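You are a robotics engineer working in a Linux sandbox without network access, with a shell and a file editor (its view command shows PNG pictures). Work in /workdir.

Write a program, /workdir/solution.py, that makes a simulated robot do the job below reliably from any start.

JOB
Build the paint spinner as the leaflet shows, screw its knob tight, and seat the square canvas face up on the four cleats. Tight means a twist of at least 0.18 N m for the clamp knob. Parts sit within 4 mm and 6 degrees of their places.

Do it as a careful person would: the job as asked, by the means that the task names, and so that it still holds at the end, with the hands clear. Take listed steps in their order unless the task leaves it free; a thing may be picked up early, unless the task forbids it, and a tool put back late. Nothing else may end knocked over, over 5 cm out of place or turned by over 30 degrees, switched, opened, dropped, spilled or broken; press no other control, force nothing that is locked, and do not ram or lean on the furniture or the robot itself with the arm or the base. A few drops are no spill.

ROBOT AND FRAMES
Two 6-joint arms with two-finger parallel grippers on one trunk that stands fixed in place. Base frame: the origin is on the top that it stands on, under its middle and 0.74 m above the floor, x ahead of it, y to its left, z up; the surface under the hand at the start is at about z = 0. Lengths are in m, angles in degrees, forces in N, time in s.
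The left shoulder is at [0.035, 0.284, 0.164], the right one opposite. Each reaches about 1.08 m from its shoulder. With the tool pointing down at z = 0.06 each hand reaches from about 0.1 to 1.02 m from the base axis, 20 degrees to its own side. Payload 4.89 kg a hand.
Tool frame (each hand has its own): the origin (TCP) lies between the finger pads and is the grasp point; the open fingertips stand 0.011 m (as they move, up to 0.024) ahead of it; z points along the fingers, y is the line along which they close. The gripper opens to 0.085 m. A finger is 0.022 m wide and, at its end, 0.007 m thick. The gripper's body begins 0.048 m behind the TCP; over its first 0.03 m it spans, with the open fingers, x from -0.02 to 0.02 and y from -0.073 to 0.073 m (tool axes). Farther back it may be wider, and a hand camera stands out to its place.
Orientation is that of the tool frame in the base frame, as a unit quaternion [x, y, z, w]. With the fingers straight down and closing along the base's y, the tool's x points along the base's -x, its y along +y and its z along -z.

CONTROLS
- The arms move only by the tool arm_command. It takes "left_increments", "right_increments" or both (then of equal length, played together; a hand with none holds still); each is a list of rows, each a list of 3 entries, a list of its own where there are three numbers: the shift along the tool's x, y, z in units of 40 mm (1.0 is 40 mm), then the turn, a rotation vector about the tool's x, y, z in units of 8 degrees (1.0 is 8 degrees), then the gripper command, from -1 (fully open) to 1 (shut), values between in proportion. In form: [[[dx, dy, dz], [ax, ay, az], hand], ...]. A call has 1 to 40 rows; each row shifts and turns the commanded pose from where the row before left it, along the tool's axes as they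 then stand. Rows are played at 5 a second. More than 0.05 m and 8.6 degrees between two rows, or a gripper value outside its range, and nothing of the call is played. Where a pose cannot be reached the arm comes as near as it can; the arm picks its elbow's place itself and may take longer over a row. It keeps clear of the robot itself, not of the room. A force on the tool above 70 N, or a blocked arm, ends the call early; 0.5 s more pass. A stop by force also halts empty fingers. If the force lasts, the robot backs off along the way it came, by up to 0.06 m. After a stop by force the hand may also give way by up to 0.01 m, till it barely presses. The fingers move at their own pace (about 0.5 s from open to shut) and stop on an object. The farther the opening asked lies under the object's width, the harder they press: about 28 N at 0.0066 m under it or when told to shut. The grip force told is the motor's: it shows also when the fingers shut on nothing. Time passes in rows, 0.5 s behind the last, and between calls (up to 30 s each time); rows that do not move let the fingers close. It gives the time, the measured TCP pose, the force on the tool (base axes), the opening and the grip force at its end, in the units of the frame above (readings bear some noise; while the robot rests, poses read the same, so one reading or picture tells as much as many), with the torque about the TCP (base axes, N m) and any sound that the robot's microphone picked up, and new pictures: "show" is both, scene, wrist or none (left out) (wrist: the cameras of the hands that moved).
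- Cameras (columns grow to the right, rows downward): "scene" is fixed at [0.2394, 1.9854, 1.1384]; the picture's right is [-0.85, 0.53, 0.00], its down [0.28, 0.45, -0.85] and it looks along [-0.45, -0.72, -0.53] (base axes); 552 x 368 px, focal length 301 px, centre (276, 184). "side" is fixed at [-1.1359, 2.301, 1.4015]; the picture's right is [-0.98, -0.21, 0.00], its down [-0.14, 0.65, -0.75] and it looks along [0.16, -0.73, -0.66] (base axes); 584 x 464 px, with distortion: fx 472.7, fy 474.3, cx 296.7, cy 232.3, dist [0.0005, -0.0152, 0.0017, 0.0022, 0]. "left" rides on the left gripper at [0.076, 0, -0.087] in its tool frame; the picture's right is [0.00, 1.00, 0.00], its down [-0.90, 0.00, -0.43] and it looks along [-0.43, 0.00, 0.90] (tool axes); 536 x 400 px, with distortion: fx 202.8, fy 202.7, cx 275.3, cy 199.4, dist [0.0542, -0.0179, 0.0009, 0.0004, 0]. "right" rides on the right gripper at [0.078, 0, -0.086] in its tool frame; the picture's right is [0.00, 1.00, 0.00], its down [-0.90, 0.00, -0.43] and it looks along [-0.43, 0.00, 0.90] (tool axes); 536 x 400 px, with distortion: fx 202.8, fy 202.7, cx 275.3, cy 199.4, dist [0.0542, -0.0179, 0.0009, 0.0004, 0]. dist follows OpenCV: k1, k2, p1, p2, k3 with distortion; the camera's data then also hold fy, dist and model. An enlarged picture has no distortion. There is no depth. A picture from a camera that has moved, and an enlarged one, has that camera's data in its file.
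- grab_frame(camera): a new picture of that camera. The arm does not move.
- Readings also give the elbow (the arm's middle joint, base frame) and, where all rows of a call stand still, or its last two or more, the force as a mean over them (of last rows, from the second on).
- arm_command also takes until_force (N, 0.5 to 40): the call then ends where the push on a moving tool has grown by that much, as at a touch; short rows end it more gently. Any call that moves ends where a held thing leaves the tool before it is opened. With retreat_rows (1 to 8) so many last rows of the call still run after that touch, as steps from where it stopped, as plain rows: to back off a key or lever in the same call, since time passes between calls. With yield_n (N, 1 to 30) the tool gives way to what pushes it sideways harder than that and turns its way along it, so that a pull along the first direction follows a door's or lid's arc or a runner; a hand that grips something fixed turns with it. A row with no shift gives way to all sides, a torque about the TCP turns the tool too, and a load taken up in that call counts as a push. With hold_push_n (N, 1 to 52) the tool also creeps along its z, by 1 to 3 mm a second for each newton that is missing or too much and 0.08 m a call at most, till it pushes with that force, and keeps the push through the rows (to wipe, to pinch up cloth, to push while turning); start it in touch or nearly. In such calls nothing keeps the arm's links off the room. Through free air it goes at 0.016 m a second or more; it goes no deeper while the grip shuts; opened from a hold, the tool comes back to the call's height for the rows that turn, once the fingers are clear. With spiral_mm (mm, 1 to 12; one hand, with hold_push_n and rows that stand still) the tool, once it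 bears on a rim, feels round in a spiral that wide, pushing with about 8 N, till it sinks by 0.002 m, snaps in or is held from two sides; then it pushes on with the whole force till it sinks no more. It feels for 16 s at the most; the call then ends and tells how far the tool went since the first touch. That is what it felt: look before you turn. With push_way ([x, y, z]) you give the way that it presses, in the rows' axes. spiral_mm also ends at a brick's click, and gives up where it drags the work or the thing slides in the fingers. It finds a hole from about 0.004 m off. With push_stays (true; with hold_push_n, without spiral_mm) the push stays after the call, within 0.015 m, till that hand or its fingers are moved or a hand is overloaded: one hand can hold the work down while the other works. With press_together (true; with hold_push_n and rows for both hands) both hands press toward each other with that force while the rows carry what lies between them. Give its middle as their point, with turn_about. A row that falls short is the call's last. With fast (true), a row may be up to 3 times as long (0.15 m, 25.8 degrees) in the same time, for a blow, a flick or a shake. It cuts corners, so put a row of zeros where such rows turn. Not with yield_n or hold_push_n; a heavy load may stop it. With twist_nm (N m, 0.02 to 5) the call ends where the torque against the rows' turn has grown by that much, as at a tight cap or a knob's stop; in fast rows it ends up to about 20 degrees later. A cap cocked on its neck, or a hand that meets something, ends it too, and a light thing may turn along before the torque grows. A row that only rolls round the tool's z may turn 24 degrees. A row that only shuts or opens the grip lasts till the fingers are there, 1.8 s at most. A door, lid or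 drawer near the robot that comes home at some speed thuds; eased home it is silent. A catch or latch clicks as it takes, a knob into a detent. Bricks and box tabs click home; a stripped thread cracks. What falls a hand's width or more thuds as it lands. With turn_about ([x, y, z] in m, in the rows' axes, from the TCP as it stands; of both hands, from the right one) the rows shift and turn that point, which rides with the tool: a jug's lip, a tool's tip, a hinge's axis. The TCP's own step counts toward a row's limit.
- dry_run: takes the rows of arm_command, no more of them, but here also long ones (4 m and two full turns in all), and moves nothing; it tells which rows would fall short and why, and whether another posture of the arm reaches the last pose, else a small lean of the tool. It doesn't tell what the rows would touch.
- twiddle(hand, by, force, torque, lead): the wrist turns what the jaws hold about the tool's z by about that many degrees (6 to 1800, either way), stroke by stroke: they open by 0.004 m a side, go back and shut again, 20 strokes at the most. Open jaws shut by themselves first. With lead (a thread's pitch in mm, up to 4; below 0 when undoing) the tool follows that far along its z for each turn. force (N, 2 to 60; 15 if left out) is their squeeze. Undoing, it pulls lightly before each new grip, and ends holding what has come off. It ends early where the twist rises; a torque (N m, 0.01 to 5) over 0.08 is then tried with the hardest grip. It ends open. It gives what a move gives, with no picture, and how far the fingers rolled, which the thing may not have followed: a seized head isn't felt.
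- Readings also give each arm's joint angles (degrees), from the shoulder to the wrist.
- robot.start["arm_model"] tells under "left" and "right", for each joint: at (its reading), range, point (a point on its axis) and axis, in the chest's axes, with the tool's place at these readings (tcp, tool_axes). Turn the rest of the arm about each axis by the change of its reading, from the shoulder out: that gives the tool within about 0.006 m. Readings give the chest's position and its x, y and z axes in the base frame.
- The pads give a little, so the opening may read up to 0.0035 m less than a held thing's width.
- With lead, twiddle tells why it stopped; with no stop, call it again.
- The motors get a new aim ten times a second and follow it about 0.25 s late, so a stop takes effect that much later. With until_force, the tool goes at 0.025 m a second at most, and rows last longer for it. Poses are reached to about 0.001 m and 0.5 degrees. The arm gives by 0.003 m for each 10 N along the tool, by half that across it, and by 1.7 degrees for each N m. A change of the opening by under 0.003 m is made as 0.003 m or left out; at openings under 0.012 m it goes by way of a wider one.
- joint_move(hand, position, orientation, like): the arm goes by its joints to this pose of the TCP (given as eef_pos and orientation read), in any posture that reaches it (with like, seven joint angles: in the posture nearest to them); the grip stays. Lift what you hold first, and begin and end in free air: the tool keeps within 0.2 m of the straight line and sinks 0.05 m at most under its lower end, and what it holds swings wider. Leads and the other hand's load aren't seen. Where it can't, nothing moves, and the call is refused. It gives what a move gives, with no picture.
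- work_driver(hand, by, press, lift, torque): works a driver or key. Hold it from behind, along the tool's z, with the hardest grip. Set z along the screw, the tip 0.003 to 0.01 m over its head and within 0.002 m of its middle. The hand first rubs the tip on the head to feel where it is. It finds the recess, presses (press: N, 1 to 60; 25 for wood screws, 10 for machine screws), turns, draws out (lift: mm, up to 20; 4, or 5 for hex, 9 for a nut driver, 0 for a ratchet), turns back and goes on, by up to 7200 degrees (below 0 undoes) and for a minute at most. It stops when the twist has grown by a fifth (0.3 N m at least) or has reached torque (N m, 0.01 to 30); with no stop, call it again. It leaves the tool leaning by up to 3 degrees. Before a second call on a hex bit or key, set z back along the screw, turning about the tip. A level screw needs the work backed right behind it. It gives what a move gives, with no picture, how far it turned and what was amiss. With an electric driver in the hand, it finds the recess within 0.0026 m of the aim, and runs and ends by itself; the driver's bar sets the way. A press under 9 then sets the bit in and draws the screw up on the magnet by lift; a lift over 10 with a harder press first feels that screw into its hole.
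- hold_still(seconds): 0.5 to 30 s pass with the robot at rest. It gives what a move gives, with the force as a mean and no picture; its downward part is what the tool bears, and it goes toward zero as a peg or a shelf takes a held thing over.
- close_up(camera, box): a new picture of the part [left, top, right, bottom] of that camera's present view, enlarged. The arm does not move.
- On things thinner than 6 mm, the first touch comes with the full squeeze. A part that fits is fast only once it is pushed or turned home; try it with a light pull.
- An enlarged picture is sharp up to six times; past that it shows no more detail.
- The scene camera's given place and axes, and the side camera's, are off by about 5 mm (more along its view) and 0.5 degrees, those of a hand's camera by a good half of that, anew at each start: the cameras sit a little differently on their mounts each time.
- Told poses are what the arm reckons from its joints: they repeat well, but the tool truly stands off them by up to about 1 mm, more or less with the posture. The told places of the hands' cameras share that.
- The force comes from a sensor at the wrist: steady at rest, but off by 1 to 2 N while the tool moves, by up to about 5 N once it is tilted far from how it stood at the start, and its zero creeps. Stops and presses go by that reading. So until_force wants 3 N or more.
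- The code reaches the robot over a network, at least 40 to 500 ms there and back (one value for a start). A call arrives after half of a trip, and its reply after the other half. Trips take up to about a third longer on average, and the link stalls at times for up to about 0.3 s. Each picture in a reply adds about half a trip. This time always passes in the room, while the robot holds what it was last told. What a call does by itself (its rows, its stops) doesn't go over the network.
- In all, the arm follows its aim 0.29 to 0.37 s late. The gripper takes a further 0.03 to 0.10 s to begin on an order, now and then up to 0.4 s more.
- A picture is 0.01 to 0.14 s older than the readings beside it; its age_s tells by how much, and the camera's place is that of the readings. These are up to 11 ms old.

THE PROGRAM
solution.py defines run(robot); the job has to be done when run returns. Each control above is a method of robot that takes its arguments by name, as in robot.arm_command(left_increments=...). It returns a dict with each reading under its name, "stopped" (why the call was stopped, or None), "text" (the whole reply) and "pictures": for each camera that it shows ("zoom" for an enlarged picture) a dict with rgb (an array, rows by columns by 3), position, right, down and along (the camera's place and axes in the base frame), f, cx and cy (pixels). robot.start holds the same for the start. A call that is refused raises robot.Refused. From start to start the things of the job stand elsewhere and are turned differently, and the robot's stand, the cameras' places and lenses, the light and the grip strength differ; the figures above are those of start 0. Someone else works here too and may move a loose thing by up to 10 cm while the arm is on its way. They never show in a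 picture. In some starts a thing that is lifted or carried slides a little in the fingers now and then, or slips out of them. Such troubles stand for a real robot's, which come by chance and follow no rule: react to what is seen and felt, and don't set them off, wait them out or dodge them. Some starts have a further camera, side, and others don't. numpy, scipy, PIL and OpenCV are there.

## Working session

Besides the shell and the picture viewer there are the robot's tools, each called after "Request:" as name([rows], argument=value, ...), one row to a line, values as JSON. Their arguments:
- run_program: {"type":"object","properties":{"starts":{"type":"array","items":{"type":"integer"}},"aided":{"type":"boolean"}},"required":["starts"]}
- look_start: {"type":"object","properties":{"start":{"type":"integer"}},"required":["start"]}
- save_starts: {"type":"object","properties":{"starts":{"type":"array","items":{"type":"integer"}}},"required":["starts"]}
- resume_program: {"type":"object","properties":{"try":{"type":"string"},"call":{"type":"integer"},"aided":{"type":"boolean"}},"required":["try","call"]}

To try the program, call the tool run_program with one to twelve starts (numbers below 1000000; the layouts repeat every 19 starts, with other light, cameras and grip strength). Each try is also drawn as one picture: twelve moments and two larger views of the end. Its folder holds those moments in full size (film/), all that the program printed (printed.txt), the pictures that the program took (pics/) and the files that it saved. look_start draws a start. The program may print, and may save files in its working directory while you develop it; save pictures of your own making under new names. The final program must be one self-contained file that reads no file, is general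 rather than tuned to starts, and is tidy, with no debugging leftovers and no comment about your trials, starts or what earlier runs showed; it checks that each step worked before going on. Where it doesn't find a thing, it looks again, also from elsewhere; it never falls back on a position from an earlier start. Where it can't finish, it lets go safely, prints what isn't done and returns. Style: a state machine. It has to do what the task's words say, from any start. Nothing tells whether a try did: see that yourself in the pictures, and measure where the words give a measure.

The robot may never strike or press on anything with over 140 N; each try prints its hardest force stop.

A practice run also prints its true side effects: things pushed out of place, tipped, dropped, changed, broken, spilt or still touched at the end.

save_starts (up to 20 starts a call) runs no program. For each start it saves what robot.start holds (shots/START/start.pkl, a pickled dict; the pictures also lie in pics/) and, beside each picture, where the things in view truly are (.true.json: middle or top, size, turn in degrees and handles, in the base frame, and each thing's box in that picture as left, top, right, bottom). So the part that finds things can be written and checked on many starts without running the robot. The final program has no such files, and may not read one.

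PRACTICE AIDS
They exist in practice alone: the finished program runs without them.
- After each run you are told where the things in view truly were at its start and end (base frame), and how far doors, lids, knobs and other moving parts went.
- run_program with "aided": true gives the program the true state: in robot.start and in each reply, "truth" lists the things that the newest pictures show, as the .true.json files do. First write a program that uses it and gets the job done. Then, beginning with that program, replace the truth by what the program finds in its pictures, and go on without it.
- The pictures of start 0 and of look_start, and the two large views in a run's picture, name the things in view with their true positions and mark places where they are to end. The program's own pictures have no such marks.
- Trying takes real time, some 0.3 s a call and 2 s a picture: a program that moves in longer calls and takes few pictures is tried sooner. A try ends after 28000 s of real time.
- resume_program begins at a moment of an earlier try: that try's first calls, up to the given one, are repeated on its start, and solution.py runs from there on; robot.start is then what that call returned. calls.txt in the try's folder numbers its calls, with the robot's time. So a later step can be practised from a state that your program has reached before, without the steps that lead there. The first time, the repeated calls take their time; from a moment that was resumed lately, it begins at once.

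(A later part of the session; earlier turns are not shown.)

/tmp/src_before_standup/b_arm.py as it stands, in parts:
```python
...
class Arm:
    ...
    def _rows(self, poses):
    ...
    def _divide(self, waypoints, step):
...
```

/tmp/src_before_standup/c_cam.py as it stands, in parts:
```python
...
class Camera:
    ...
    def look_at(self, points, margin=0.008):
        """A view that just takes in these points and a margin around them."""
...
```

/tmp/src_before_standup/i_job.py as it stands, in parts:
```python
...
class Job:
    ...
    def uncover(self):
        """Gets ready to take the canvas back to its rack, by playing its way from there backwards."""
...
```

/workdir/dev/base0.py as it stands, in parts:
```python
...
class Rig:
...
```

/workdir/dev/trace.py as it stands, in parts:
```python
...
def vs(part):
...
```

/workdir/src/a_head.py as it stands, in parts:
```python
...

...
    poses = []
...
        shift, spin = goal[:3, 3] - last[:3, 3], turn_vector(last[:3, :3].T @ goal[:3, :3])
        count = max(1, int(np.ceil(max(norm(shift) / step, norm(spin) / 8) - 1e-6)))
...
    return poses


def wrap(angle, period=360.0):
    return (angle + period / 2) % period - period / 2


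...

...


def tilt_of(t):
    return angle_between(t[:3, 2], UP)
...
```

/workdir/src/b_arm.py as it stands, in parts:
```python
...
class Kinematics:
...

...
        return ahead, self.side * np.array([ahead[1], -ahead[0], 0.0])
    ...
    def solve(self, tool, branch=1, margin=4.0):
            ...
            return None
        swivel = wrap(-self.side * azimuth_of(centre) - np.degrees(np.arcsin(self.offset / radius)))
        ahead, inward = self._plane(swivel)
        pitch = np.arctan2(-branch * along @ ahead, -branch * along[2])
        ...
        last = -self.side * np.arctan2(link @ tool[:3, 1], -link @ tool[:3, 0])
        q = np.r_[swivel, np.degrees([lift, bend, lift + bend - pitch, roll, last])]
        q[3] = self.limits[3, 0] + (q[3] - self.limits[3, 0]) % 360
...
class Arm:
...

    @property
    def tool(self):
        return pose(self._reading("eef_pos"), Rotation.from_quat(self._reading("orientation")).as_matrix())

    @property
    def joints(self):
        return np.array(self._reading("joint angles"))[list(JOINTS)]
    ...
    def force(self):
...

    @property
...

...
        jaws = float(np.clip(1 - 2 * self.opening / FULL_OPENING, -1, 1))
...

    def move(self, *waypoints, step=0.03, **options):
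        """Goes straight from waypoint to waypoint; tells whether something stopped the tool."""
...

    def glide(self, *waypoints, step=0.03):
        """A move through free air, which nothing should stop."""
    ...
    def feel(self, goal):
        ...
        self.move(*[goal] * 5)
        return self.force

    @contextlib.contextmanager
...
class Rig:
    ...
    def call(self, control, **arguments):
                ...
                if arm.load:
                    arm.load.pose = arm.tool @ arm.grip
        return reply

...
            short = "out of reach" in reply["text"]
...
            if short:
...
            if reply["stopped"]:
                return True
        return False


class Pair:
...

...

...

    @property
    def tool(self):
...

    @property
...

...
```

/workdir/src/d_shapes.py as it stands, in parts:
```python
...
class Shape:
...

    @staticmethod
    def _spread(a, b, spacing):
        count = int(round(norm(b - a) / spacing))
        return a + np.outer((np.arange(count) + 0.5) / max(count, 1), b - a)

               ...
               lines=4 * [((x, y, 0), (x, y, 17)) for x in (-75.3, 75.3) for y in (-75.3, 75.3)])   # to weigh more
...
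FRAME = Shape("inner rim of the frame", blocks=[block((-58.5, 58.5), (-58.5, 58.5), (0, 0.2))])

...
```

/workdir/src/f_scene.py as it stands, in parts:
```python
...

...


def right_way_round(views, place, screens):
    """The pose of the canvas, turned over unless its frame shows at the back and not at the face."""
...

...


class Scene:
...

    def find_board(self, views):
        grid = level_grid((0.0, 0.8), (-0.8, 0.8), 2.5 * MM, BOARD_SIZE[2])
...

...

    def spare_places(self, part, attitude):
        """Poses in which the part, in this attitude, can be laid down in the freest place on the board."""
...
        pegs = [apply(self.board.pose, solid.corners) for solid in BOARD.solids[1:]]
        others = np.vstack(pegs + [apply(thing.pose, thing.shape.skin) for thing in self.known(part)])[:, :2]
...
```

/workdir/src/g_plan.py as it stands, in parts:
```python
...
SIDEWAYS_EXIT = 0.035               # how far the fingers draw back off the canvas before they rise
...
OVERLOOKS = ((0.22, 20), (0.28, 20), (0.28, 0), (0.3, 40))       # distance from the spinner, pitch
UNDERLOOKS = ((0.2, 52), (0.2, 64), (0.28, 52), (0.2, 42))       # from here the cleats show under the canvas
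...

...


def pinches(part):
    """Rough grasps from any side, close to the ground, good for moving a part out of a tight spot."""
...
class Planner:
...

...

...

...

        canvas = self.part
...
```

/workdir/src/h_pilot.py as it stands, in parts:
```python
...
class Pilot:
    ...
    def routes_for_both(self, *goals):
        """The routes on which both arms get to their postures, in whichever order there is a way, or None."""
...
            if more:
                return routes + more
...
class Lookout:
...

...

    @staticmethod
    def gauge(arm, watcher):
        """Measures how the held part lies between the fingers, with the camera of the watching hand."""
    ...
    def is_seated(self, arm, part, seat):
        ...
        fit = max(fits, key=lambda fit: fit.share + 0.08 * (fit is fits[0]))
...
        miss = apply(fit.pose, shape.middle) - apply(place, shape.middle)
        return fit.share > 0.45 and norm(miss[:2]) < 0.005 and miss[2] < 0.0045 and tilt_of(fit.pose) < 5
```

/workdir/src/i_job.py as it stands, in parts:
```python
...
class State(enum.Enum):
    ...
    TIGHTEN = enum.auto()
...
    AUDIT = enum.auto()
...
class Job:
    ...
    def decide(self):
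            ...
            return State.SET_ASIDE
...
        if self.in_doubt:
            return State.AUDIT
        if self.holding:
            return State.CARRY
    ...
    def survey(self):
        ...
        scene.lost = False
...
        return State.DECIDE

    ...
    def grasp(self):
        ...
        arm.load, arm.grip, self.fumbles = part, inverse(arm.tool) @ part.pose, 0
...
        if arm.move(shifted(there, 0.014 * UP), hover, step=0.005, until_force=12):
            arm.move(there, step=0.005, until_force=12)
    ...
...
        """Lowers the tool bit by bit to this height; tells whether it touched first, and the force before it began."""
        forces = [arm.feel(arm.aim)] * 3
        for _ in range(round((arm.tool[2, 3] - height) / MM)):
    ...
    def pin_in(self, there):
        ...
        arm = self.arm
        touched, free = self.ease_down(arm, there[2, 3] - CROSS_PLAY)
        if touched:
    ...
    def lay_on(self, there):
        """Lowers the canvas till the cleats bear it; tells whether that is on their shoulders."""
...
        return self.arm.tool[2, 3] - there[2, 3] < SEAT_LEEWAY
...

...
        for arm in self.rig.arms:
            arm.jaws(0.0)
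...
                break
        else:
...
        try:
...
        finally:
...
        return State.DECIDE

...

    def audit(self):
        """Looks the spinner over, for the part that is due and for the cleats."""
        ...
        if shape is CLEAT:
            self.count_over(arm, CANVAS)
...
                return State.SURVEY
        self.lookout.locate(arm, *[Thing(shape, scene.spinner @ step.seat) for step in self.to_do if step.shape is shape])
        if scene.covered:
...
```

```bash
cd /workdir && cp -r src /tmp/src_before_standup && PYTHONPATH=tools python3 - <<'E'
from ed import *
f='src/a_head.py'
sub(f,'''def wrap(angle, period=360.0):''','''def divide(waypoints, step):
    """The poses that lead straight from waypoint to waypoint, in steps of this length and 8 degrees at most."""
    poses = []
    for last, goal in zip(waypoints, waypoints[1:]):
        shift, spin = goal[:3, 3] - last[:3, 3], turn_vector(last[:3, :3].T @ goal[:3, :3])
        count = max(1, int(np.ceil(max(norm(shift) / step, norm(spin) / 8) - 1e-6)))
        poses += [pose(last[:3, 3] + shift * k, last[:3, :3] @ turn(spin * k)) for k in np.arange(1, count + 1) / count]
    return poses


def wrap(angle, period=360.0):''')
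f='src/b_arm.py'
between(f,"    def _divide(self, waypoints, step):","    def glide(",'''    def move(self, *waypoints, step=0.03, **options):
        """Goes straight from waypoint to waypoint; tells whether something stopped the tool."""
        return self.rig.play({self: divide([self.aim, *waypoints], step)}, **options)

''')
sub(f,"def _rows(self, poses):","def rows(self, poses):")
sub(f,"first = wrap(-self.side","swivel = wrap(-self.side")
sub(f,"self._plane(first)","self._plane(swivel)")
sub(f,"q = np.r_[first, np","q = np.r_[swivel, np")
sub(f,'''    def _plane(self, first_joint):
        ahead = heading(-self.side * first_joint)''','''    def _plane(self, swivel):
        ahead = heading(-self.side * swivel)''')
sub(f,'''                    arm.load.pose = arm.tool @ arm.grip
        return reply
''','''                    arm.load.pose = arm.tool @ arm.grip
        return reply

    def play(self, paths, **options):
        """Moves each arm through its poses, both in step; tells whether something stopped them."""
        for start in range(0, max(map(len, paths.values())), 40):
            chunks = {arm: path[start:start + 40] for arm, path in paths.items()}
            rows = {f"{arm.name}_increments": arm.rows(chunk) for arm, chunk in chunks.items()}
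            reply = self.call("arm_command", **rows, **options)
            short = "out of reach" in reply["text"]
            for arm, chunk in chunks.items():
                arm.aim = arm.tool if reply["stopped"] or short or "yield_n" in options else chunk[-1]
                arm.check_load()
            if short:
                raise Trouble("a pose is out of reach")
            if reply["stopped"]:
                return True
        return False


class Pair:
    """Both hands side by side, moved like one tool that lies midway between them."""

    def __init__(self, arms, aim, spread):
        self.sides = dict(zip(arms, np.copysign(1, aim[1, 1]) * np.array([1, -1])))
        self.rig, self.aim, self.spread = arms[0].rig, aim, spread

    def hands(self, tool, spread):
        return {arm: tool @ pose((0, side * spread / 2, 0)) for arm, side in self.sides.items()}

    @property
    def tool(self):
        return pose(np.mean([arm.tool[:3, 3] for arm in self.sides], axis=0), self.aim[:3, :3])

    @property
    def squeeze(self):
        return sum(side * arm.force for arm, side in self.sides.items()) @ self.aim[:3, 1] / 2

    def _play(self, tools, spreads):
        hands = [self.hands(tool, spread) for tool, spread in zip(tools, spreads)]
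        self.aim, self.spread = tools[-1], spreads[-1]
        if self.rig.play({arm: [hand[arm] for hand in hands] for arm in self.sides}):
            raise Trouble("the arms were stopped on their way")

    def spread_to(self, spread):
        self._play([self.aim] * 12, np.linspace(self.spread, spread, 12))

    def glide(self, *waypoints, step=0.008):
        tools = divide([self.aim, *waypoints], step)
        self._play(tools, [self.spread] * len(tools))

    def feel(self, goal):
        self.glide(*[goal] * 5)
        return sum(arm.force for arm in self.sides)
''')
sub(f,'''        return np.array(self._reading("contact_force"))
''','''        return np.array(self.rig.readings.get(f"{self.name}_mean force", self._reading("contact_force")))
''')
sub(f,'''        return np.array(self.rig.readings.get(f"{self.name}_mean force", self.force))
''','''        return self.force
''')
sub(f,'''    @property
    def torque(self):
        return np.array(self._reading("ft_torque"))

''','')

f='src/f_scene.py'
sub(f,'''    return max(place, place @ pose(2 * CANVAS.middle, turn((0, 180, 0))), key=frame_shows)
''','''    return max(quarter_turns(max(place, place @ TURNED_OVER, key=frame_shows)), key=lambda turned: turned[2, 1])
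''')
sub(f,'''    def find_board(self, views):''','''    @property
    def canvas_astray(self):
        """Whether the canvas is known to be neither seated nor standing on an edge."""
        return self.canvas in self.known(*self.seats) and abs(tilt_of(self.canvas.pose) - 90) > 6

    def find_board(self, views):''')
sub(f,'''    def spare_places(self, part, attitude):
        """Poses in which the part, in this attitude, can be laid down in the freest place on the board."""
        spots = apply(self.board.pose, level_grid((-0.09, 0.06), (-0.3, 0.31), 0.02, 0.03).reshape(-1, 3))
''','''    def board_spots(self, xs, ys, cell, z):
        return apply(self.board.pose, level_grid(xs, ys, cell, z).reshape(-1, 3))

    def spare_places(self, part, attitude):
        """Poses in which the part, in this attitude, can be laid down in the freest place on the board."""
        spots = self.board_spots((-0.09, 0.06), (-0.3, 0.31), 0.02, 0.03)
''')
f='src/a_head.py'
sub(f,'''def tilt_of(t):''','''def quarter_turns(t):
    return [t @ upright((0, 0, 0), yaw) for yaw in range(0, 360, 90)]


def tilt_of(t):''')
f='src/d_shapes.py'
sub(f,'''FRAME = Shape(''','''TURNED_OVER = pose(2 * CANVAS.middle, turn((0, 180, 0)))
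FRAME = Shape(''')

f='src/g_plan.py'
sub(f,'''OVERLOOKS = (''','''CLASP_WIDTH = 0.166                 # between the TCPs when shut fingers touch two sides of the canvas
CLASP_GAP, CLASP_SQUEEZE = 0.02, 0.006      # so much wider they come and go, and so much narrower they carry it
OVERLOOKS = (''')
sub(f,'''def pinches(part):''','''CLASP = pose(CANVAS.middle, tool_down(0, 15)) @ pose((0, 0, -0.02))     # the pair of hands, in the canvas's frame


def pinches(part):''')
s=open(f).read()
s+='''
    def clasp_reaches(self, pair, tool):
        """How each hand of the pair comes in beside the canvas, or None."""
        reaches = [self.reach(arm, hand, -0.07 * tool[:3, 2], [0.0])
                   for arm, hand in pair.hands(tool, CLASP_WIDTH + CLASP_GAP).items()]
        return reaches if all(reaches) and not reaches[0].hover.meets(reaches[1].hover) else None

    def can_carry(self, pair, tool):
        """Whether there is room for the pair at this pose, with the canvas between its hands."""
        postures = [Posture.at(arm, hand) for arm, hand in pair.hands(tool, CLASP_WIDTH).items()]
        return (all(p and p.is_clear(self.everything) and self.everything.gap(hand_points(p.tool, 0)) > 0.006 for p in postures)
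                and not postures[0].meets(postures[1], 0.012))

    def hoists(self):
        """Ways for both hands to lift the canvas by two sides and stand it on an edge: the pair and its waypoints."""
        def is_free(tool):
            return self.everything.gap(apply(tool @ inverse(CLASP), CANVAS.skin)) > 0.004 and self.can_carry(pair, tool)

        canvas = self.part
        places = quarter_turns(canvas.pose) + quarter_turns(canvas.pose @ TURNED_OVER)
        pairs = [Pair(list(self.scene.parks), place @ CLASP, CLASP_WIDTH + CLASP_GAP) for place in places]
        pairs = [pair for pair in pairs if self.clasp_reaches(pair, pair.aim)]
        spots = self.scene.board_spots((-0.12, 0.1), (-0.32, 0.33), 0.04, BOARD_SIZE[2] + CANVAS.corners.max())
        spots = sorted(spots, key=lambda spot: norm(spot - canvas.middle))
        for spot, veer, pair in itertools.product(spots, (0, -20, 20, -40, 40, -70, 70), pairs):
            yaw = azimuth_of(pair.aim[:3, 1]) - 90 + veer
            level, raised, end = (upright(spot + rise * UP, yaw) @ pose(rotation=turn((0, tilt, 0)))
                                  @ shifted(CLASP, -CANVAS.middle) for rise, tilt in ((0.07, 0), (0.03, 90), (0, 90)))
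            waypoints = [shifted(pair.aim, 0.025 * UP), level, raised, shifted(end, 0.006 * UP)]
            corners = apply(end @ inverse(CLASP), CANVAS.corners)
            if (norm(spot - self.scene.top) > 0.2 and self.scene.off_board(corners).max() < -0.005
                    and is_free(waypoints[-1]) and self.clasp_reaches(pair, end) and all(map(is_free, divide(waypoints, 0.02)))):
                yield pair, waypoints + [end]
'''
open(f,'w').write(s)

f='src/h_pilot.py'
between(f,"        for first, second in itertools.permutations(goals):","            if more:",'''        for earlier, later in itertools.permutations(goals):
            routes = self.routes(Posture.of(earlier.arm), Posture.of(later.arm), earlier)
            more = routes and self.routes(routes[0][-1], earlier, later, make_room=False)
''')
sub(f,'''    @staticmethod
    def gauge(arm, watcher):''','''    def inspect_canvas(self):
        """Measures with both hands' cameras how the canvas lies; tells whether that is about as it was thought to."""
        canvas, before = self.scene.canvas, self.scene.canvas.pose
        views = [arm.camera.look_at(canvas.corners, 0.012) for arm in self.arms]
        hands = [thing for view in views for thing in (view.fingers, Thing(WRIST, view.tool))]
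        fit = Fit(views, CANVAS, before, (0.003, 0.003, 0.002, 2, 2, 2), self.scene.known(canvas) + hands, reach=4 * MM)
        canvas.pose = fit.pose if fit.share > 0.45 else None
        return fit.share > 0.45 and is_near(before, fit.pose, 0.005, 4)

    @staticmethod
    def gauge(arm, watcher):''')
sub(f,"part.pose = fit.pose if fit.share > 0.45 else None\n        miss","part.pose = fit.pose if fit.share > 0.45 and shape is not CANVAS else None\n        miss")

f='src/i_job.py'
sub(f,"    UNCOVER = enum.auto()","    STAND_UP = enum.auto()")
sub(f,'''        if self.in_doubt:
            return State.AUDIT
''','''        if self.scene.canvas_astray and not self.holding:
            return State.STAND_UP
        if self.in_doubt:
            return State.AUDIT
''')
sub(f,'''        if self.scene.covered:
            return State.UNCOVER
''','')
sub(f,'''        if self.open_steps and not self.candidates:
            raise Trouble(f"the {self.shape.name} was not found")
''','''        if self.open_steps and not self.candidates or scene.canvas.pose is None:
            raise Trouble("not found: " + ", ".join(part.name for part in scene.parts if part.pose is None))
''')
sub(f,'''        self.origin, lifted = (self.origin, self.put.hover.tool) if self.scene.covered else (part.pose, hover)
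        if arm.move(shifted(there, 0.014 * UP), lifted, step=0.005, until_force=12):''','''        self.origin = part.pose
        if arm.move(shifted(there, 0.014 * UP), hover, step=0.005, until_force=12):''')
between(f,"    def ease_down(self, height):","        forces = [arm.feel",'''    @staticmethod
    def ease_down(arm, height):
        """Lowers the tool bit by bit to this height; tells whether it touched first, and the force before it began."""
''')
sub(f,"self.ease_down(there[2, 3] - CROSS_PLAY)","self.ease_down(arm, there[2, 3] - CROSS_PLAY)")
sub(f,"self.ease_down(there[2, 3] - SEAT_LEEWAY)","self.ease_down(self.arm, there[2, 3] - SEAT_LEEWAY)")
between(f,"    def uncover(self):","    def audit(self):",'''    def stand_up(self):
        """Takes a canvas that has fallen between both hands, and stands it on an edge for one hand to take."""
        canvas, planner = self.scene.canvas, Planner(self.scene, self.scene.canvas)
        for arm in self.rig.arms:
            arm.jaws(0.0)
        for pair, waypoints in itertools.islice(planner.hoists(), 8):
            reaches = planner.clasp_reaches(pair, pair.aim)
            if self.pilot.follow(self.pilot.routes_for_both(*[reach.hover for reach in reaches])):
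                break
        else:
            canvas.pose = None
            raise Trouble("there is no room for both hands at the canvas")
        grip = inverse(pair.aim) @ canvas.pose
        if not self.lookout.inspect_canvas():
            raise Trouble("the canvas lies otherwise than it seemed to")
        pair.aim, canvas.pose, self.in_doubt = canvas.pose @ inverse(grip), None, True
        try:
            self.hoist(pair, *waypoints)
        finally:
            for arm, side in pair.sides.items():
                arm.glide(arm.aim @ pose((0, 0.004 * side, -0.01)), arm.aim @ pose((0, 0.004 * side, -0.07)), step=0.01)
        canvas.pose = edge_up(waypoints[-1] @ grip)
        return State.DECIDE

    def hoist(self, pair, *waypoints):
        """Clasps the canvas, carries it along the waypoints, and lets go where it stands at the last."""
        for arm, there in pair.hands(pair.aim, pair.spread).items():
            arm.settle(there @ pose((0, 0, -0.06)))
            if arm.move(there, step=0.004, until_force=5):
                raise Trouble("the fingers met something beside the canvas")
        pair.spread_to(CLASP_WIDTH - CLASP_SQUEEZE)
        for waypoint in waypoints[:-1]:
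            pair.glide(waypoint, waypoint, waypoint)
            if pair.squeeze < 5:
                raise Trouble("the canvas is not held between the hands")
        self.ease_down(pair, waypoints[-1][2, 3] - SEAT_LEEWAY)
        pair.spread_to(CLASP_WIDTH + CLASP_GAP)

''')
sub(f,'''            self.count_over(arm, CANVAS)
        self.lookout.locate(arm, *[''','''            self.count_over(arm, CANVAS)
            if scene.canvas.pose is None:
                return State.SURVEY
        self.lookout.locate(arm, *[''')
f='src/f_scene.py'
sub(f,'''    return max(quarter_turns(max(place, place @ TURNED_OVER, key=frame_shows)), key=lambda turned: turned[2, 1])
''','''    return edge_up(max(place, place @ TURNED_OVER, key=frame_shows))
''')
sub(f,'''def right_way_round(''','''def edge_up(place):
    """Of the four poses that the square canvas may be given, the one whose y points up most."""
    return max(quarter_turns(place), key=lambda turned: turned[2, 1])


def right_way_round(''')
E
grep -n "torque\b" src/*.py dev/*.py | grep -v KNOB | head; grep -n "_divide\|_rows\|uncover" dev/*.py | head; cat dev/resume.py dev/x_go.py; cat dev/trace.py | head -70
```

```text
src/i_job.py:408:        """Turns the knob down, stroke by stroke; tells whether the twist rose to the torque wanted."""
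src/i_job.py:414:            if "torque asked for" in (reply["stopped"] or ""):
dev/base0.py:22:        print(tag,h,'t',l['time_s'],l[h+'_eef_pos'],l[h+'_orientation'],'F',l[h+'_contact_force'],'T',l[h+'_ft_torque'],'w',l[h+'_width'],l[h+'_grasp_force'],l['stopped'],[x for x in l['text'].split('\n') if not x.startswith(('left_','right_','chest','time_s','head','left joints','right joints'))])
dev/sim.py:56:    def twiddle(s,**k): return s.reply('','torque asked for')
dev/x_noise.py:7:            r=robot.hold_still(seconds=sec); o.append(r['right_contact_force']+r['right_ft_torque'])
dev/x_noise.py:12:            r=robot.arm_command(right_increments=[[[0,0,0.025],[0,0,0],1]]+[[[0,0,0],[0,0,0],1]]*n); o.append(r['right_contact_force']+r['right_ft_torque']+r['right_eef_pos'])
dev/sim.py:53:        a=getattr(s.job.rig,hand); s.space=S.Space(s.job.scene.obstacles(s.job.part)); s.state in('carry','finish','audit','uncover','set_aside') or s.hits.update({(s.state,'','joint_move'):0})
dev/x_dry.py:24:        r=rig.call('dry_run',**{a.name+'_increments':a._rows([P[i].tool for i in I])})
dev/x_dry2.py:18:                r=rig.call('dry_run',**{a.name+'_increments':a._rows([P[i].tool for i in I])})
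import glob, os
def _all(f):
    f=open(f,'rb'); out=[]
    while True:
        try: out.append(pickle.load(f))
        except Exception: return out
def restore(robot,run,call,kind=None):
    d='/workdir/runs/'+run
    class R0: start=pickle.load(open(d+'/start.pkl' if os.path.exists(d+'/start.pkl') else '/workdir/shots/%s/start.pkl'%run.split('start')[1],'rb'))
    job=Job(R0); job.rig.robot=robot; job.rig.call('hold_still',seconds=0.5); NC[0]=call+1
    e=[e for e in _all(d+'/events.pkl') if e.get('call')==call and kind in(None,e['kind'])][0]; sn=e['before']; sc=job.scene
    sc.board.pose=sc.leaflets.pose=sn['board']; sc.room.pose=upright(sn['board'][:3,3])
    for p,T in zip(sc.parts,sn['poses']): p.pose=T
    sc.seats={sc.parts[k]:next((t.seat for t in LEAFLET if t.shape is sc.parts[k].shape and np.allclose(t.seat,s)),s) for k,s in sn['seats'].items()}; sc.spinner=sn['spinner']
    V=_all(d+'/views.pkl')
    for a in job.rig.arms:
        s=sn['arms'][a.name]; a.aim=s['aim']; a.grip=s['grip']; a.load=s['load'] and sc.parts[s['load']]; a.opening=0 if a.load else s['width']
        a.camera.correction=sn['arms'][a.name].get('corr',([np.eye(4)]+[v['corr'] for v in V if v['hand']==a.name])[-1])
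        if a.load: job.arm,job.part=a,a.load
    job.uncalibrated=[]; job.done={LEAFLET[k] for k in e['done']}; job.origin=e['origin']; job.grasp_plan=Grasp(None,0,0); job.pilot.choose_parks(job.rig.arms)
    return job
def run(robot):
    job=restore(robot,RUN,CALL); job.start=lambda: STATE; job.run()
NAMES={'foot':'spinner foot','bearing':'thrust bearing','hub':'spinner hub','washer':'brass washer','knob':'clamp knob','cleat':'canvas cleat','canvas':'square canvas'}
FITS=[]; EV=open('events.pkl','wb')
_fit=Fit.__init__
def fit_init(self,*a,**k): _fit(self,*a,**k); FITS.append(self.share)
Fit.__init__=fit_init
def vs(part):
    if part.pose is None: return part.name+' None'
    L=[t for t in TRUTH.get('last',[]) if t['name']==NAMES.get(part.name,part.name)]
    o='%s %s t%.0f y%.0f'%(part.name,(part.middle*1e3).round(1),tilt_of(part.pose),yaw_of(part.pose))
    if L:
        t=min(L,key=lambda t:norm(t['centre']-part.middle)); o+=' | err %s t%s y%s'%(((part.middle-t['centre'])*1e3).round(1),t['tilt'],t['yaw'])
    return o
def snap(sc,arms): return dict(board=sc.board.pose,poses=[p.pose for p in sc.parts],seats={sc.parts.index(p):s for p,s in sc.seats.items()},spinner=sc.spinner,arms={a.name:dict(corr=a.camera.correction,tool=a.tool,aim=a.aim,q=a.joints,width=a.width,load=a.load and sc.parts.index(a.load),grip=a.grip) for a in arms})
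def wrap_look(name):
    f=getattr(Lookout,name); static=isinstance(Lookout.__dict__[name],staticmethod)
    def g(self,*a,**k):
        TAG[0]=name; del FITS[:]; sc=self.scene; r='EXC'; n0=NV[0]; before=snap(sc,self.arms)
        part=next((x for x in a if x in sc.parts),None)
        if name=='gauge': part=a[0].load; g0=a[0].grip
        if name in('locate','calibrate'): part=sc.hub if sc.hub in sc.seats else sc.foot
        try: r=f(*a,**k) if static else f(self,*a,**k); return r
        finally:
            x=''
            if name=='gauge': x='d %s r %s w %.1f'%(((apply(a[0].grip,part.shape.middle)-apply(g0,part.shape.middle))*1e3).round(1),turn_vector(a[0].grip[:3,:3]@g0[:3,:3].T).round(1),a[0].width*1e3)
            if part: log('   ',name,'v%d'%(NV[0]-1),'sh %.2f'%max(FITS+[0]),r if isinstance(r,(bool,np.bool_,str)) else '',vs(part),x)
            pickle.dump(dict(kind=name,v0=n0,v1=NV[0],part=part and sc.parts.index(part),before=before,after=snap(sc,self.arms),share=max(FITS+[0]),result=r if isinstance(r,(bool,np.bool_,str)) else None),EV); EV.flush()
    setattr(Lookout,name,g)
for n in('sweep','calibrate','inspect','gauge','locate','is_seated'): wrap_look(n)
def wrap_state(name):
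    f=getattr(Job,name)
    def g(self):
        log(name.upper(),self.to_do[0].shape.name if self.to_do else '','#%d'%NC[0],'t%.0f'%self.rig.readings['time_s'],'cpu%.0f'%time.process_time())
        pickle.dump(dict(kind=name.upper(),call=NC[0],done=[LEAFLET.index(s) for s in self.done],origin=self.origin,before=snap(self.scene,self.rig.arms)),EV); EV.flush()
        try: r=f(self)
        except Trouble as t: log('TROUBLE',name,t); raise
        except Exception: log(traceback.format_exc()); raise
        if name=='plan' and r is State.APPROACH: log('    plan',self.arm.name,'detour' if self.detour else '','cost %.1f+%.1f lean %d/%d w %d'%(self.pick.cost,self.put.cost,lean_of(self.pick.there.tool),lean_of(self.put.there.tool),self.grasp_plan.width*1e3),self.pick.there.q.round(),self.put.there.q.round())
        if name=='survey': log('    ',[(p.name,None if p.pose is None else ((p.middle*1e3).round().astype(int).tolist(),int(tilt_of(p.pose)))) for p in self.scene.parts if p not in self.scene.seats])
        return r
    setattr(Job,name,g)
for s in State:
    if s not in(State.END,State.DECIDE): wrap_state(s.name.lower())
_mc=Lookout.missing_cleats
def missing_cleats(self):
    TAG[0]='under'; n=NV[0]; m=_mc(self); log('    under v%d-%d missing %d'%(n,NV[0]-1,len(m))); return m
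Lookout.missing_cleats=missing_cleats
_feel=Arm.feel
def feel(self,goal):
    f=_feel(self,goal); log('      feel',(self.tool[:3,3]*1e3).round(1),f); return f
Arm.feel=feel
_fh=Lookout.find_hole
def find_hole(self,arm,goal):
    TAG[0]='hole'; del FITS[:]; g=_fh(self,arm,goal); log('    hole v%d'%(NV[0]-1),'sh %.2f'%max(FITS),(g[:3,3]*1e3).round(1),'moved',((g-goal)[:2,3]*1e3).round(1),'out',unit((goal-self.scene.spinner)[:2,3]).round(2)); return g
Lookout.find_hole=find_hole
```

```bash
cd /workdir && export OMP_NUM_THREADS=1 OPENBLAS_NUM_THREADS=1 && cat >> dev/trace.py <<'E'
_pp=Pair._play
def pplay(self,t,s):
    _pp(self,t,s); log('      pair',(self.tool[:3,3]*1e3).round(1),'sp %.1f real %.1f sq %.1f'%(self.spread*1e3,norm(np.subtract(*[a.tool[:3,3] for a in self.sides]))*1e3,self.squeeze),[a.force.tolist() for a in self.sides],[(t['centre'],t['tilt'],t['yaw']) for t in TRUTH.get('last',[]) if t['name']=='square canvas'] if 0 else '')
Pair._play=pplay
_ic=Lookout.inspect_canvas
def ic(self):
    TAG[0]='canvas'; del FITS[:]; r=_ic(self); log('    inspect_canvas v%d'%(NV[0]-1),'sh %.2f'%FITS[-1],r,vs(self.scene.canvas)); return r
Lookout.inspect_canvas=ic
E
cat > dev/t_hoist.py <<'E'
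import sys,time,pickle; sys.path.insert(0,'/workdir/dev')
from show import *
S=source(); rng=np.random.default_rng(1); ok=n=0
for run in sys.argv[1:]:
    d=rundir(run); e=[e for e in events(d) if e['kind']=='AUDIT'][0]
    class R0: start=pickle.load(open(d+'/start.pkl','rb'))
    job=S.Job(R0); sc=job.scene; sn=e['before']
    sc.board.pose=sc.leaflets.pose=sn['board']; sc.room.pose=S.upright(sn['board'][:3,3])
    for p,T in zip(sc.parts,sn['poses']): p.pose=T
    sc.seats={sc.parts[k]:s for k,s in sn['seats'].items()}; sc.spinner=sn['spinner']; job.pilot.choose_parks(job.rig.arms)
    rack=sc.canvas.middle; sp=S.Space(sc.obstacles(sc.canvas)); out=[]
    for k in range(8):
        m=rack+(sc.top-rack)*rng.uniform(0,1)+rng.normal(0,.07,3)+(-.04,0,0); m[0]=min(m[0],sc.board.pose[0,3]+.06); m[2]=.2
        if k==0: m=sc.top+(0,0,.1)
        P=S.upright(m,rng.uniform(0,90) if k else S.yaw_of(sc.spinner)+45)
        while sp.gap(S.apply(P,S.CANVAS.skin))>0.0005: P=S.shifted(P,(0,0,-.0005))
        if k==0: P[2,3]=sc.spinner[2,3]+.1046
        sc.canvas.pose=P; t=time.time(); pl=S.Planner(sc,sc.canvas); res='none'
        for pair,w in S.itertools.islice(pl.hoists(),8):
            res='noroute'
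            if job.pilot.routes_for_both(*[r.hover for r in pl.clasp_reaches(pair,pair.aim)]): res='ok'; break
        np_=sum(bool(pl.clasp_reaches(S.Pair(job.rig.arms,p@S.CLASP,0),p@S.CLASP)) for p in S.quarter_turns(P))
        n+=1; ok+=res=='ok'
        out.append('%s%s y%d p%d %.0fs'%(res,(P[:3,3]*100).round().astype(int).tolist(),S.yaw_of(P),np_,time.time()-t)+(' >%s y%d'%((w[-1][:2,3]*100).round().astype(int).tolist(),S.azimuth_of(w[-1][:3,1])-90) if res=='ok' else ''))
    print(run,(sc.top[:2]*100).round(),'; '.join(out))
print(ok,n)
E
timeout 550 python3 dev/t_hoist.py 54_32 54_33 54_36
```

```text
54_32 [37.  9.] none[37, 9, 11] y172 p3 1s; none[41, -14, 3] y49 p3 1s; none[40, -14, 3] y70 p3 1s; none[42, -10, 3] y18 p3 1s; none[38, -13, 3] y88 p2 1s; none[20, 7, 9] y14 p3 1s; none[32, 23, 12] y69 p3 1s; none[40, 3, 12] y41 p4 1s
54_33 [33. -6.] none[33, -6, 11] y48 p3 1s; none[31, -23, 9] y67 p1 0s; none[42, -19, 11] y17 p4 1s; none[28, -4, 12] y77 p4 1s; none[22, -11, 11] y58 p4 1s; none[24, -11, 12] y57 p4 1s; none[20, -8, 12] y80 p3 1s; none[41, -17, 12] y82 p1 0s
54_36 [44. -6.] none[44, -6, 11] y45 p4 1s; none[28, -20, 3] y74 p2 0s; none[40, -22, 6] y16 p4 1s; none[39, -21, 3] y9 p4 1s; none[40, -24, 5] y38 p3 1s; none[39, -4, 6] y48 p3 1s; none[29, -12, 3] y6 p3 1s; none[39, -17, 3] y33 p2 1s
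0 24
```

```bash
cd /workdir && export OMP_NUM_THREADS=1 OPENBLAS_NUM_THREADS=1 && cat > dev/t_hoist2.py <<'E'
import sys,time,pickle,collections; sys.path.insert(0,'/workdir/dev')
from show import *
S=source()
for run in sys.argv[1:]:
    d=rundir(run); e=[e for e in events(d) if e['kind']=='AUDIT'][0]
    class R0: start=pickle.load(open(d+'/start.pkl','rb'))
    job=S.Job(R0); sc=job.scene; sn=e['before']
    sc.board.pose=sc.leaflets.pose=sn['board']; sc.room.pose=S.upright(sn['board'][:3,3])
    for p,T in zip(sc.parts,sn['poses']): p.pose=T
    sc.seats={sc.parts[k]:s for k,s in sn['seats'].items()}; sc.spinner=sn['spinner']; job.pilot.choose_parks(job.rig.arms)
    pl=S.Planner(sc,sc.canvas); print(run,sc.board.pose[:2,3].round(2),sc.top.round(2))
    for pitch in (-75,-60,-45,60,45):
      for yaw in (-45,0,45,135,180,225):
        c=collections.Counter()
        for spot in sc.board_spots((-0.12, 0.1), (-0.32, 0.33), 0.04,.0843+.006):
            if S.norm(spot-sc.top)<.2: continue
            tool=S.pose(spot,S.tool_down(yaw,pitch))@S.pose((0,0,-.02)); pair=S.Pair(job.rig.arms,tool,0)
            if pl.everything.gap(S.apply(S.upright(spot,yaw)@S.pose(rotation=S.turn((0,90,0))),S.CANVAS.skin-S.CANVAS.middle))<.004: c['canvas']+=1; continue
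            P=[S.Posture.at(a,h) for a,h in pair.hands(tool,.166).items()]
            if not all(P): c['ik']+=1
            elif not all(p.room(S.Space([sc.washer]))>.012 for p in P): c['self']+=1
            elif not all(p.is_clear(pl.everything) for p in P): c['links']+=1
            elif not all(pl.everything.gap(S.hand_points(p.tool,0))>.006 for p in P): c['hand']+=1
            elif P[0].meets(P[1],.012): c['meet']+=1
            else: c['OK']+=1
        print(' ',pitch,yaw,dict(c))
E
timeout 550 python3 dev/t_hoist2.py 54_32
```

```text
54_32 [0.36 0.07] [0.37 0.09 0.11]
  -75 -45 {'ik': 4, 'canvas': 24, 'self': 3, 'OK': 1, 'links': 15}
  -75 0 {'OK': 8, 'canvas': 13, 'links': 16, 'ik': 10}
  -75 45 {'links': 5, 'canvas': 26, 'ik': 16}
  -75 135 {'ik': 21, 'canvas': 24, 'self': 2}
  -75 180 {'ik': 33, 'canvas': 13, 'self': 1}
  -75 225 {'ik': 21, 'canvas': 26}
  -60 -45 {'ik': 1, 'canvas': 24, 'self': 2, 'links': 15, 'OK': 5}
  -60 0 {'OK': 20, 'canvas': 13, 'links': 7, 'hand': 1, 'ik': 6}
  -60 45 {'OK': 4, 'canvas': 26, 'links': 1, 'ik': 16}
  -60 135 {'self': 4, 'canvas': 24, 'ik': 15, 'links': 4}
  -60 180 {'ik': 34, 'canvas': 13}
  -60 225 {'ik': 20, 'canvas': 26, 'self': 1}
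  -45 -45 {'self': 3, 'canvas': 24, 'OK': 18, 'hand': 1, 'meet': 1}
  -45 0 {'OK': 31, 'canvas': 13, 'hand': 1, 'ik': 2}
  -45 45 {'OK': 5, 'canvas': 26, 'self': 1, 'ik': 15}
  -45 135 {'self': 7, 'canvas': 24, 'links': 10, 'ik': 6}
  -45 180 {'ik': 33, 'canvas': 13, 'self': 1}
  -45 225 {'ik': 20, 'canvas': 26, 'self': 1}
  60 -45 {'self': 4, 'canvas': 24, 'links': 9, 'ik': 10}
  60 0 {'ik': 34, 'canvas': 13}
  60 45 {'ik': 19, 'canvas': 26, 'self': 2}
  60 135 {'ik': 6, 'canvas': 24, 'OK': 4, 'links': 13}
  60 180 {'ik': 29, 'canvas': 13, 'OK': 5}
  60 225 {'OK': 3, 'canvas': 26, 'hand': 1, 'ik': 17}
  45 -45 {'self': 7, 'canvas': 24, 'links': 11, 'OK': 2, 'ik': 3}
  45 0 {'ik': 33, 'canvas': 13, 'self': 1}
  45 45 {'ik': 19, 'canvas': 26, 'self': 2}
  45 135 {'ik': 6, 'canvas': 24, 'OK': 8, 'hand': 8, 'meet': 1}
  45 180 {'ik': 20, 'canvas': 13, 'OK': 13, 'hand': 1}
  45 225 {'OK': 4, 'canvas': 26, 'ik': 17}
```

```bash
cd /workdir && export OMP_NUM_THREADS=1 OPENBLAS_NUM_THREADS=1 && PYTHONPATH=tools python3 - <<'E'
from ed import *
f='src/b_arm.py'
sub(f,'''    """Both hands side by side, moved like one tool that lies midway between them."""
''','''    """Both hands, shut and with their cameras outward, moved like one tool midway between their fingertips."""

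    HAND = pose(rotation=turn((0, -10, 0))) @ pose((0.011, 0, -fingertip_reach(0)))    # as seen from its fingertips' inner edge
''')
sub(f,"tool @ pose((0, side * spread / 2, 0)) for","tool @ upright((0, side * spread / 2, 0), 90 * side) @ self.HAND for")
f='src/g_plan.py'
sub(f,'''CLASP_WIDTH = 0.166                 # between the TCPs when shut fingers touch two sides of the canvas
CLASP_GAP, CLASP_SQUEEZE = 0.02, 0.006      # so much wider they come and go, and so much narrower they carry it
''','''CLASP = pose(CANVAS.middle + MM * UP, tool_down(0, 40))         # how the pair of hands holds the canvas, in its frame
CLASP_OPEN, CLASP_SHUT = 0.171, 0.145       # the pair's spread; the arms give by what the canvas is wider
''')
sub(f,'''CLASP = pose(CANVAS.middle, tool_down(0, 15)) @ pose((0, 0, -0.02))     # the pair of hands, in the canvas's frame


''','')
sub(f,"CLASP_WIDTH + CLASP_GAP","CLASP_OPEN",0)
sub(f,"pair.hands(tool, CLASP_WIDTH)","pair.hands(tool, CLASP_SHUT)")
sub(f,"postures[0].meets(postures[1], 0.012)","postures[0].meets(postures[1])")
f='src/i_job.py'
sub(f,"CLASP_WIDTH + CLASP_GAP","CLASP_OPEN"); sub(f,"CLASP_WIDTH - CLASP_SQUEEZE","CLASP_SHUT")
sub(f,'''            for arm, side in pair.sides.items():
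                arm.glide(arm.aim @ pose((0, 0.004 * side, -0.01)), arm.aim @ pose((0, 0.004 * side, -0.07)), step=0.01)
''','''            for arm in self.rig.arms:
                arm.glide(arm.aim @ pose((0.004, 0, 0)), arm.aim @ pose((0, 0, -0.07)), step=0.01)
''')
sub(f,"arm.settle(there @ pose((0, 0, -0.06)))","arm.settle(there @ pose((0, 0, -0.05)))")
sub('src/g_plan.py',"self.reach(arm, hand, -0.07 * tool[:3, 2], [0.0])","self.reach(arm, hand, -0.07 * hand[:3, 2], [0.0])")
E
timeout 550 python3 dev/t_hoist.py 54_32 54_33 54_36
```

```text
54_32 [37.  9.] none[37, 9, 11] y172 p2 1s; none[41, -14, 3] y49 p0 0s; none[40, -14, 3] y70 p0 0s; none[42, -10, 3] y18 p0 0s; none[38, -13, 3] y88 p0 0s; none[20, 7, 9] y14 p2 1s; ok[32, 23, 12] y69 p2 1s >[43, -9] y-240; ok[40, 3, 12] y41 p3 0s >[43, -9] y-248
54_33 [33. -6.] ok[33, -6, 11] y48 p4 0s >[43, 12] y-111; none[31, -23, 9] y67 p1 1s; none[42, -19, 11] y17 p1 2s; ok[28, -4, 12] y77 p3 0s >[28, 17] y27; ok[22, -11, 11] y58 p2 1s >[32, 17] y38; ok[24, -11, 12] y57 p3 1s >[32, 17] y37; ok[20, -8, 12] y80 p1 0s >[43, 12] y-119; ok[41, -17, 12] y82 p2 1s >[43, 12] y-117
54_36 [44. -6.] ok[44, -6, 11] y45 p2 0s >[24, -8] y-25; ok[28, -20, 3] y74 p1 0s >[27, 9] y-155; ok[40, -22, 6] y16 p2 1s >[24, -7] y-3; ok[39, -21, 3] y9 p1 0s >[23, -3] y-190; none[40, -24, 5] y38 p0 0s; ok[39, -4, 6] y48 p4 0s >[24, -3] y-1; ok[29, -12, 3] y6 p2 0s >[27, 9] y-153; none[39, -17, 3] y33 p0 0s
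14 24
```

```bash
cd /workdir && export OMP_NUM_THREADS=1 OPENBLAS_NUM_THREADS=1 && python3 - <<'E'
s=open('dev/t_hoist.py').read()
s=s.replace("S=source();","""S=source()
import collections
def why(pl,a,h):
    p=S.Posture.at(a,h)
    if not p:
        q=a.model.solve(h,1,-400); return 'ik' if q is None else 'lim'+''.join(str(i) for i in range(6) if not a.model.limits[i,0]+4<q[i]<a.model.limits[i,1]-4)
    if p.room(S.Space([pl.scene.washer]))<=.012: return 'self'
    for t in pl.scene.obstacles(pl.scene.canvas):
        if not p.is_clear(S.Space([t])): return 'L:'+t.name[:5]
        if S.Space([t]).gap(S.hand_points(h,0))<.002: return 'H:'+t.name[:5]
    return 'ok'
""")
s=s.replace("        n+=1;","""        if res!='ok':
            prs=[S.Pair(job.rig.arms,p@S.CLASP,0) for p in S.quarter_turns(P)]
            print('  ',(P[:3,3]*100).round(),[(round(S.wrap(S.azimuth_of(pr.aim[:3,1])-90)),[why(pl,a,h) for a,h in pr.hands(pr.aim,S.CLASP_OPEN).items()],bool(pl.clasp_reaches(pr,pr.aim))) for pr in prs])
        n+=1;""").replace("\n rng","\nrng").replace("'; '.join(out)","sc.board.pose[:2,3].round(2)")
open('dev/t_hoist.py','w').write(s)
E
timeout 550 python3 dev/t_hoist.py 54_32 54_33 54_36 | tr -d "' "
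```

```text
[37.9.11.][(172,[ok,ok],True),(-98,[ok,ok],False),(-8,[lim2,ok],False),(82,[ok,ok],True)]
[41.-14.3.][(49,[ok,ok],False),(139,[L:leafl,ok],False),(-131,[L:lower,L:leafl],False),(-41,[L:lower,ok],False)]
[40.-14.3.][(71,[ok,lim5],False),(161,[ok,ok],False),(-109,[L:upper,H:leafl],False),(-19,[L:lower,lim2],False)]
[42.-10.3.][(18,[L:upper,ok],False),(108,[L:leafl,ok],False),(-162,[L:lower,L:leafl],False),(-72,[H:leafl,ok],False)]
[38.-13.3.][(88,[L:camer,lim5],False),(178,[L:lower,ok],False),(-92,[L:upper,H:leafl],False),(-2,[L:upper,lim2],False)]
[20.7.9.][(14,[ok,ok],True),(104,[H:cleat,H:camer],False),(-166,[ok,ok],True),(-76,[ok,ok],False)]
54_32[37.9.][0.360.07]
[31.-23.9.][(68,[ok,ok],False),(158,[H:cleat,ok],False),(-112,[ok,ok],True),(-22,[H:cleat,ik],False)]
[42.-19.11.][(17,[ok,self],False),(107,[ik,ok],False),(-163,[ok,ok],False),(-73,[ok,ok],True)]
54_33[33.-6.][0.36-0.03]
[40.-24.5.][(39,[ok,ok],False),(129,[ik,ok],False),(-141,[ok,ok],False),(-51,[ok,lim2],False)]
[39.-17.3.][(34,[ok,self],False),(124,[H:leafl,ok],False),(-146,[ok,H:board],False),(-56,[H:foot,ok],False)]
54_36[44.-6.][0.36-0.03]
1424
```

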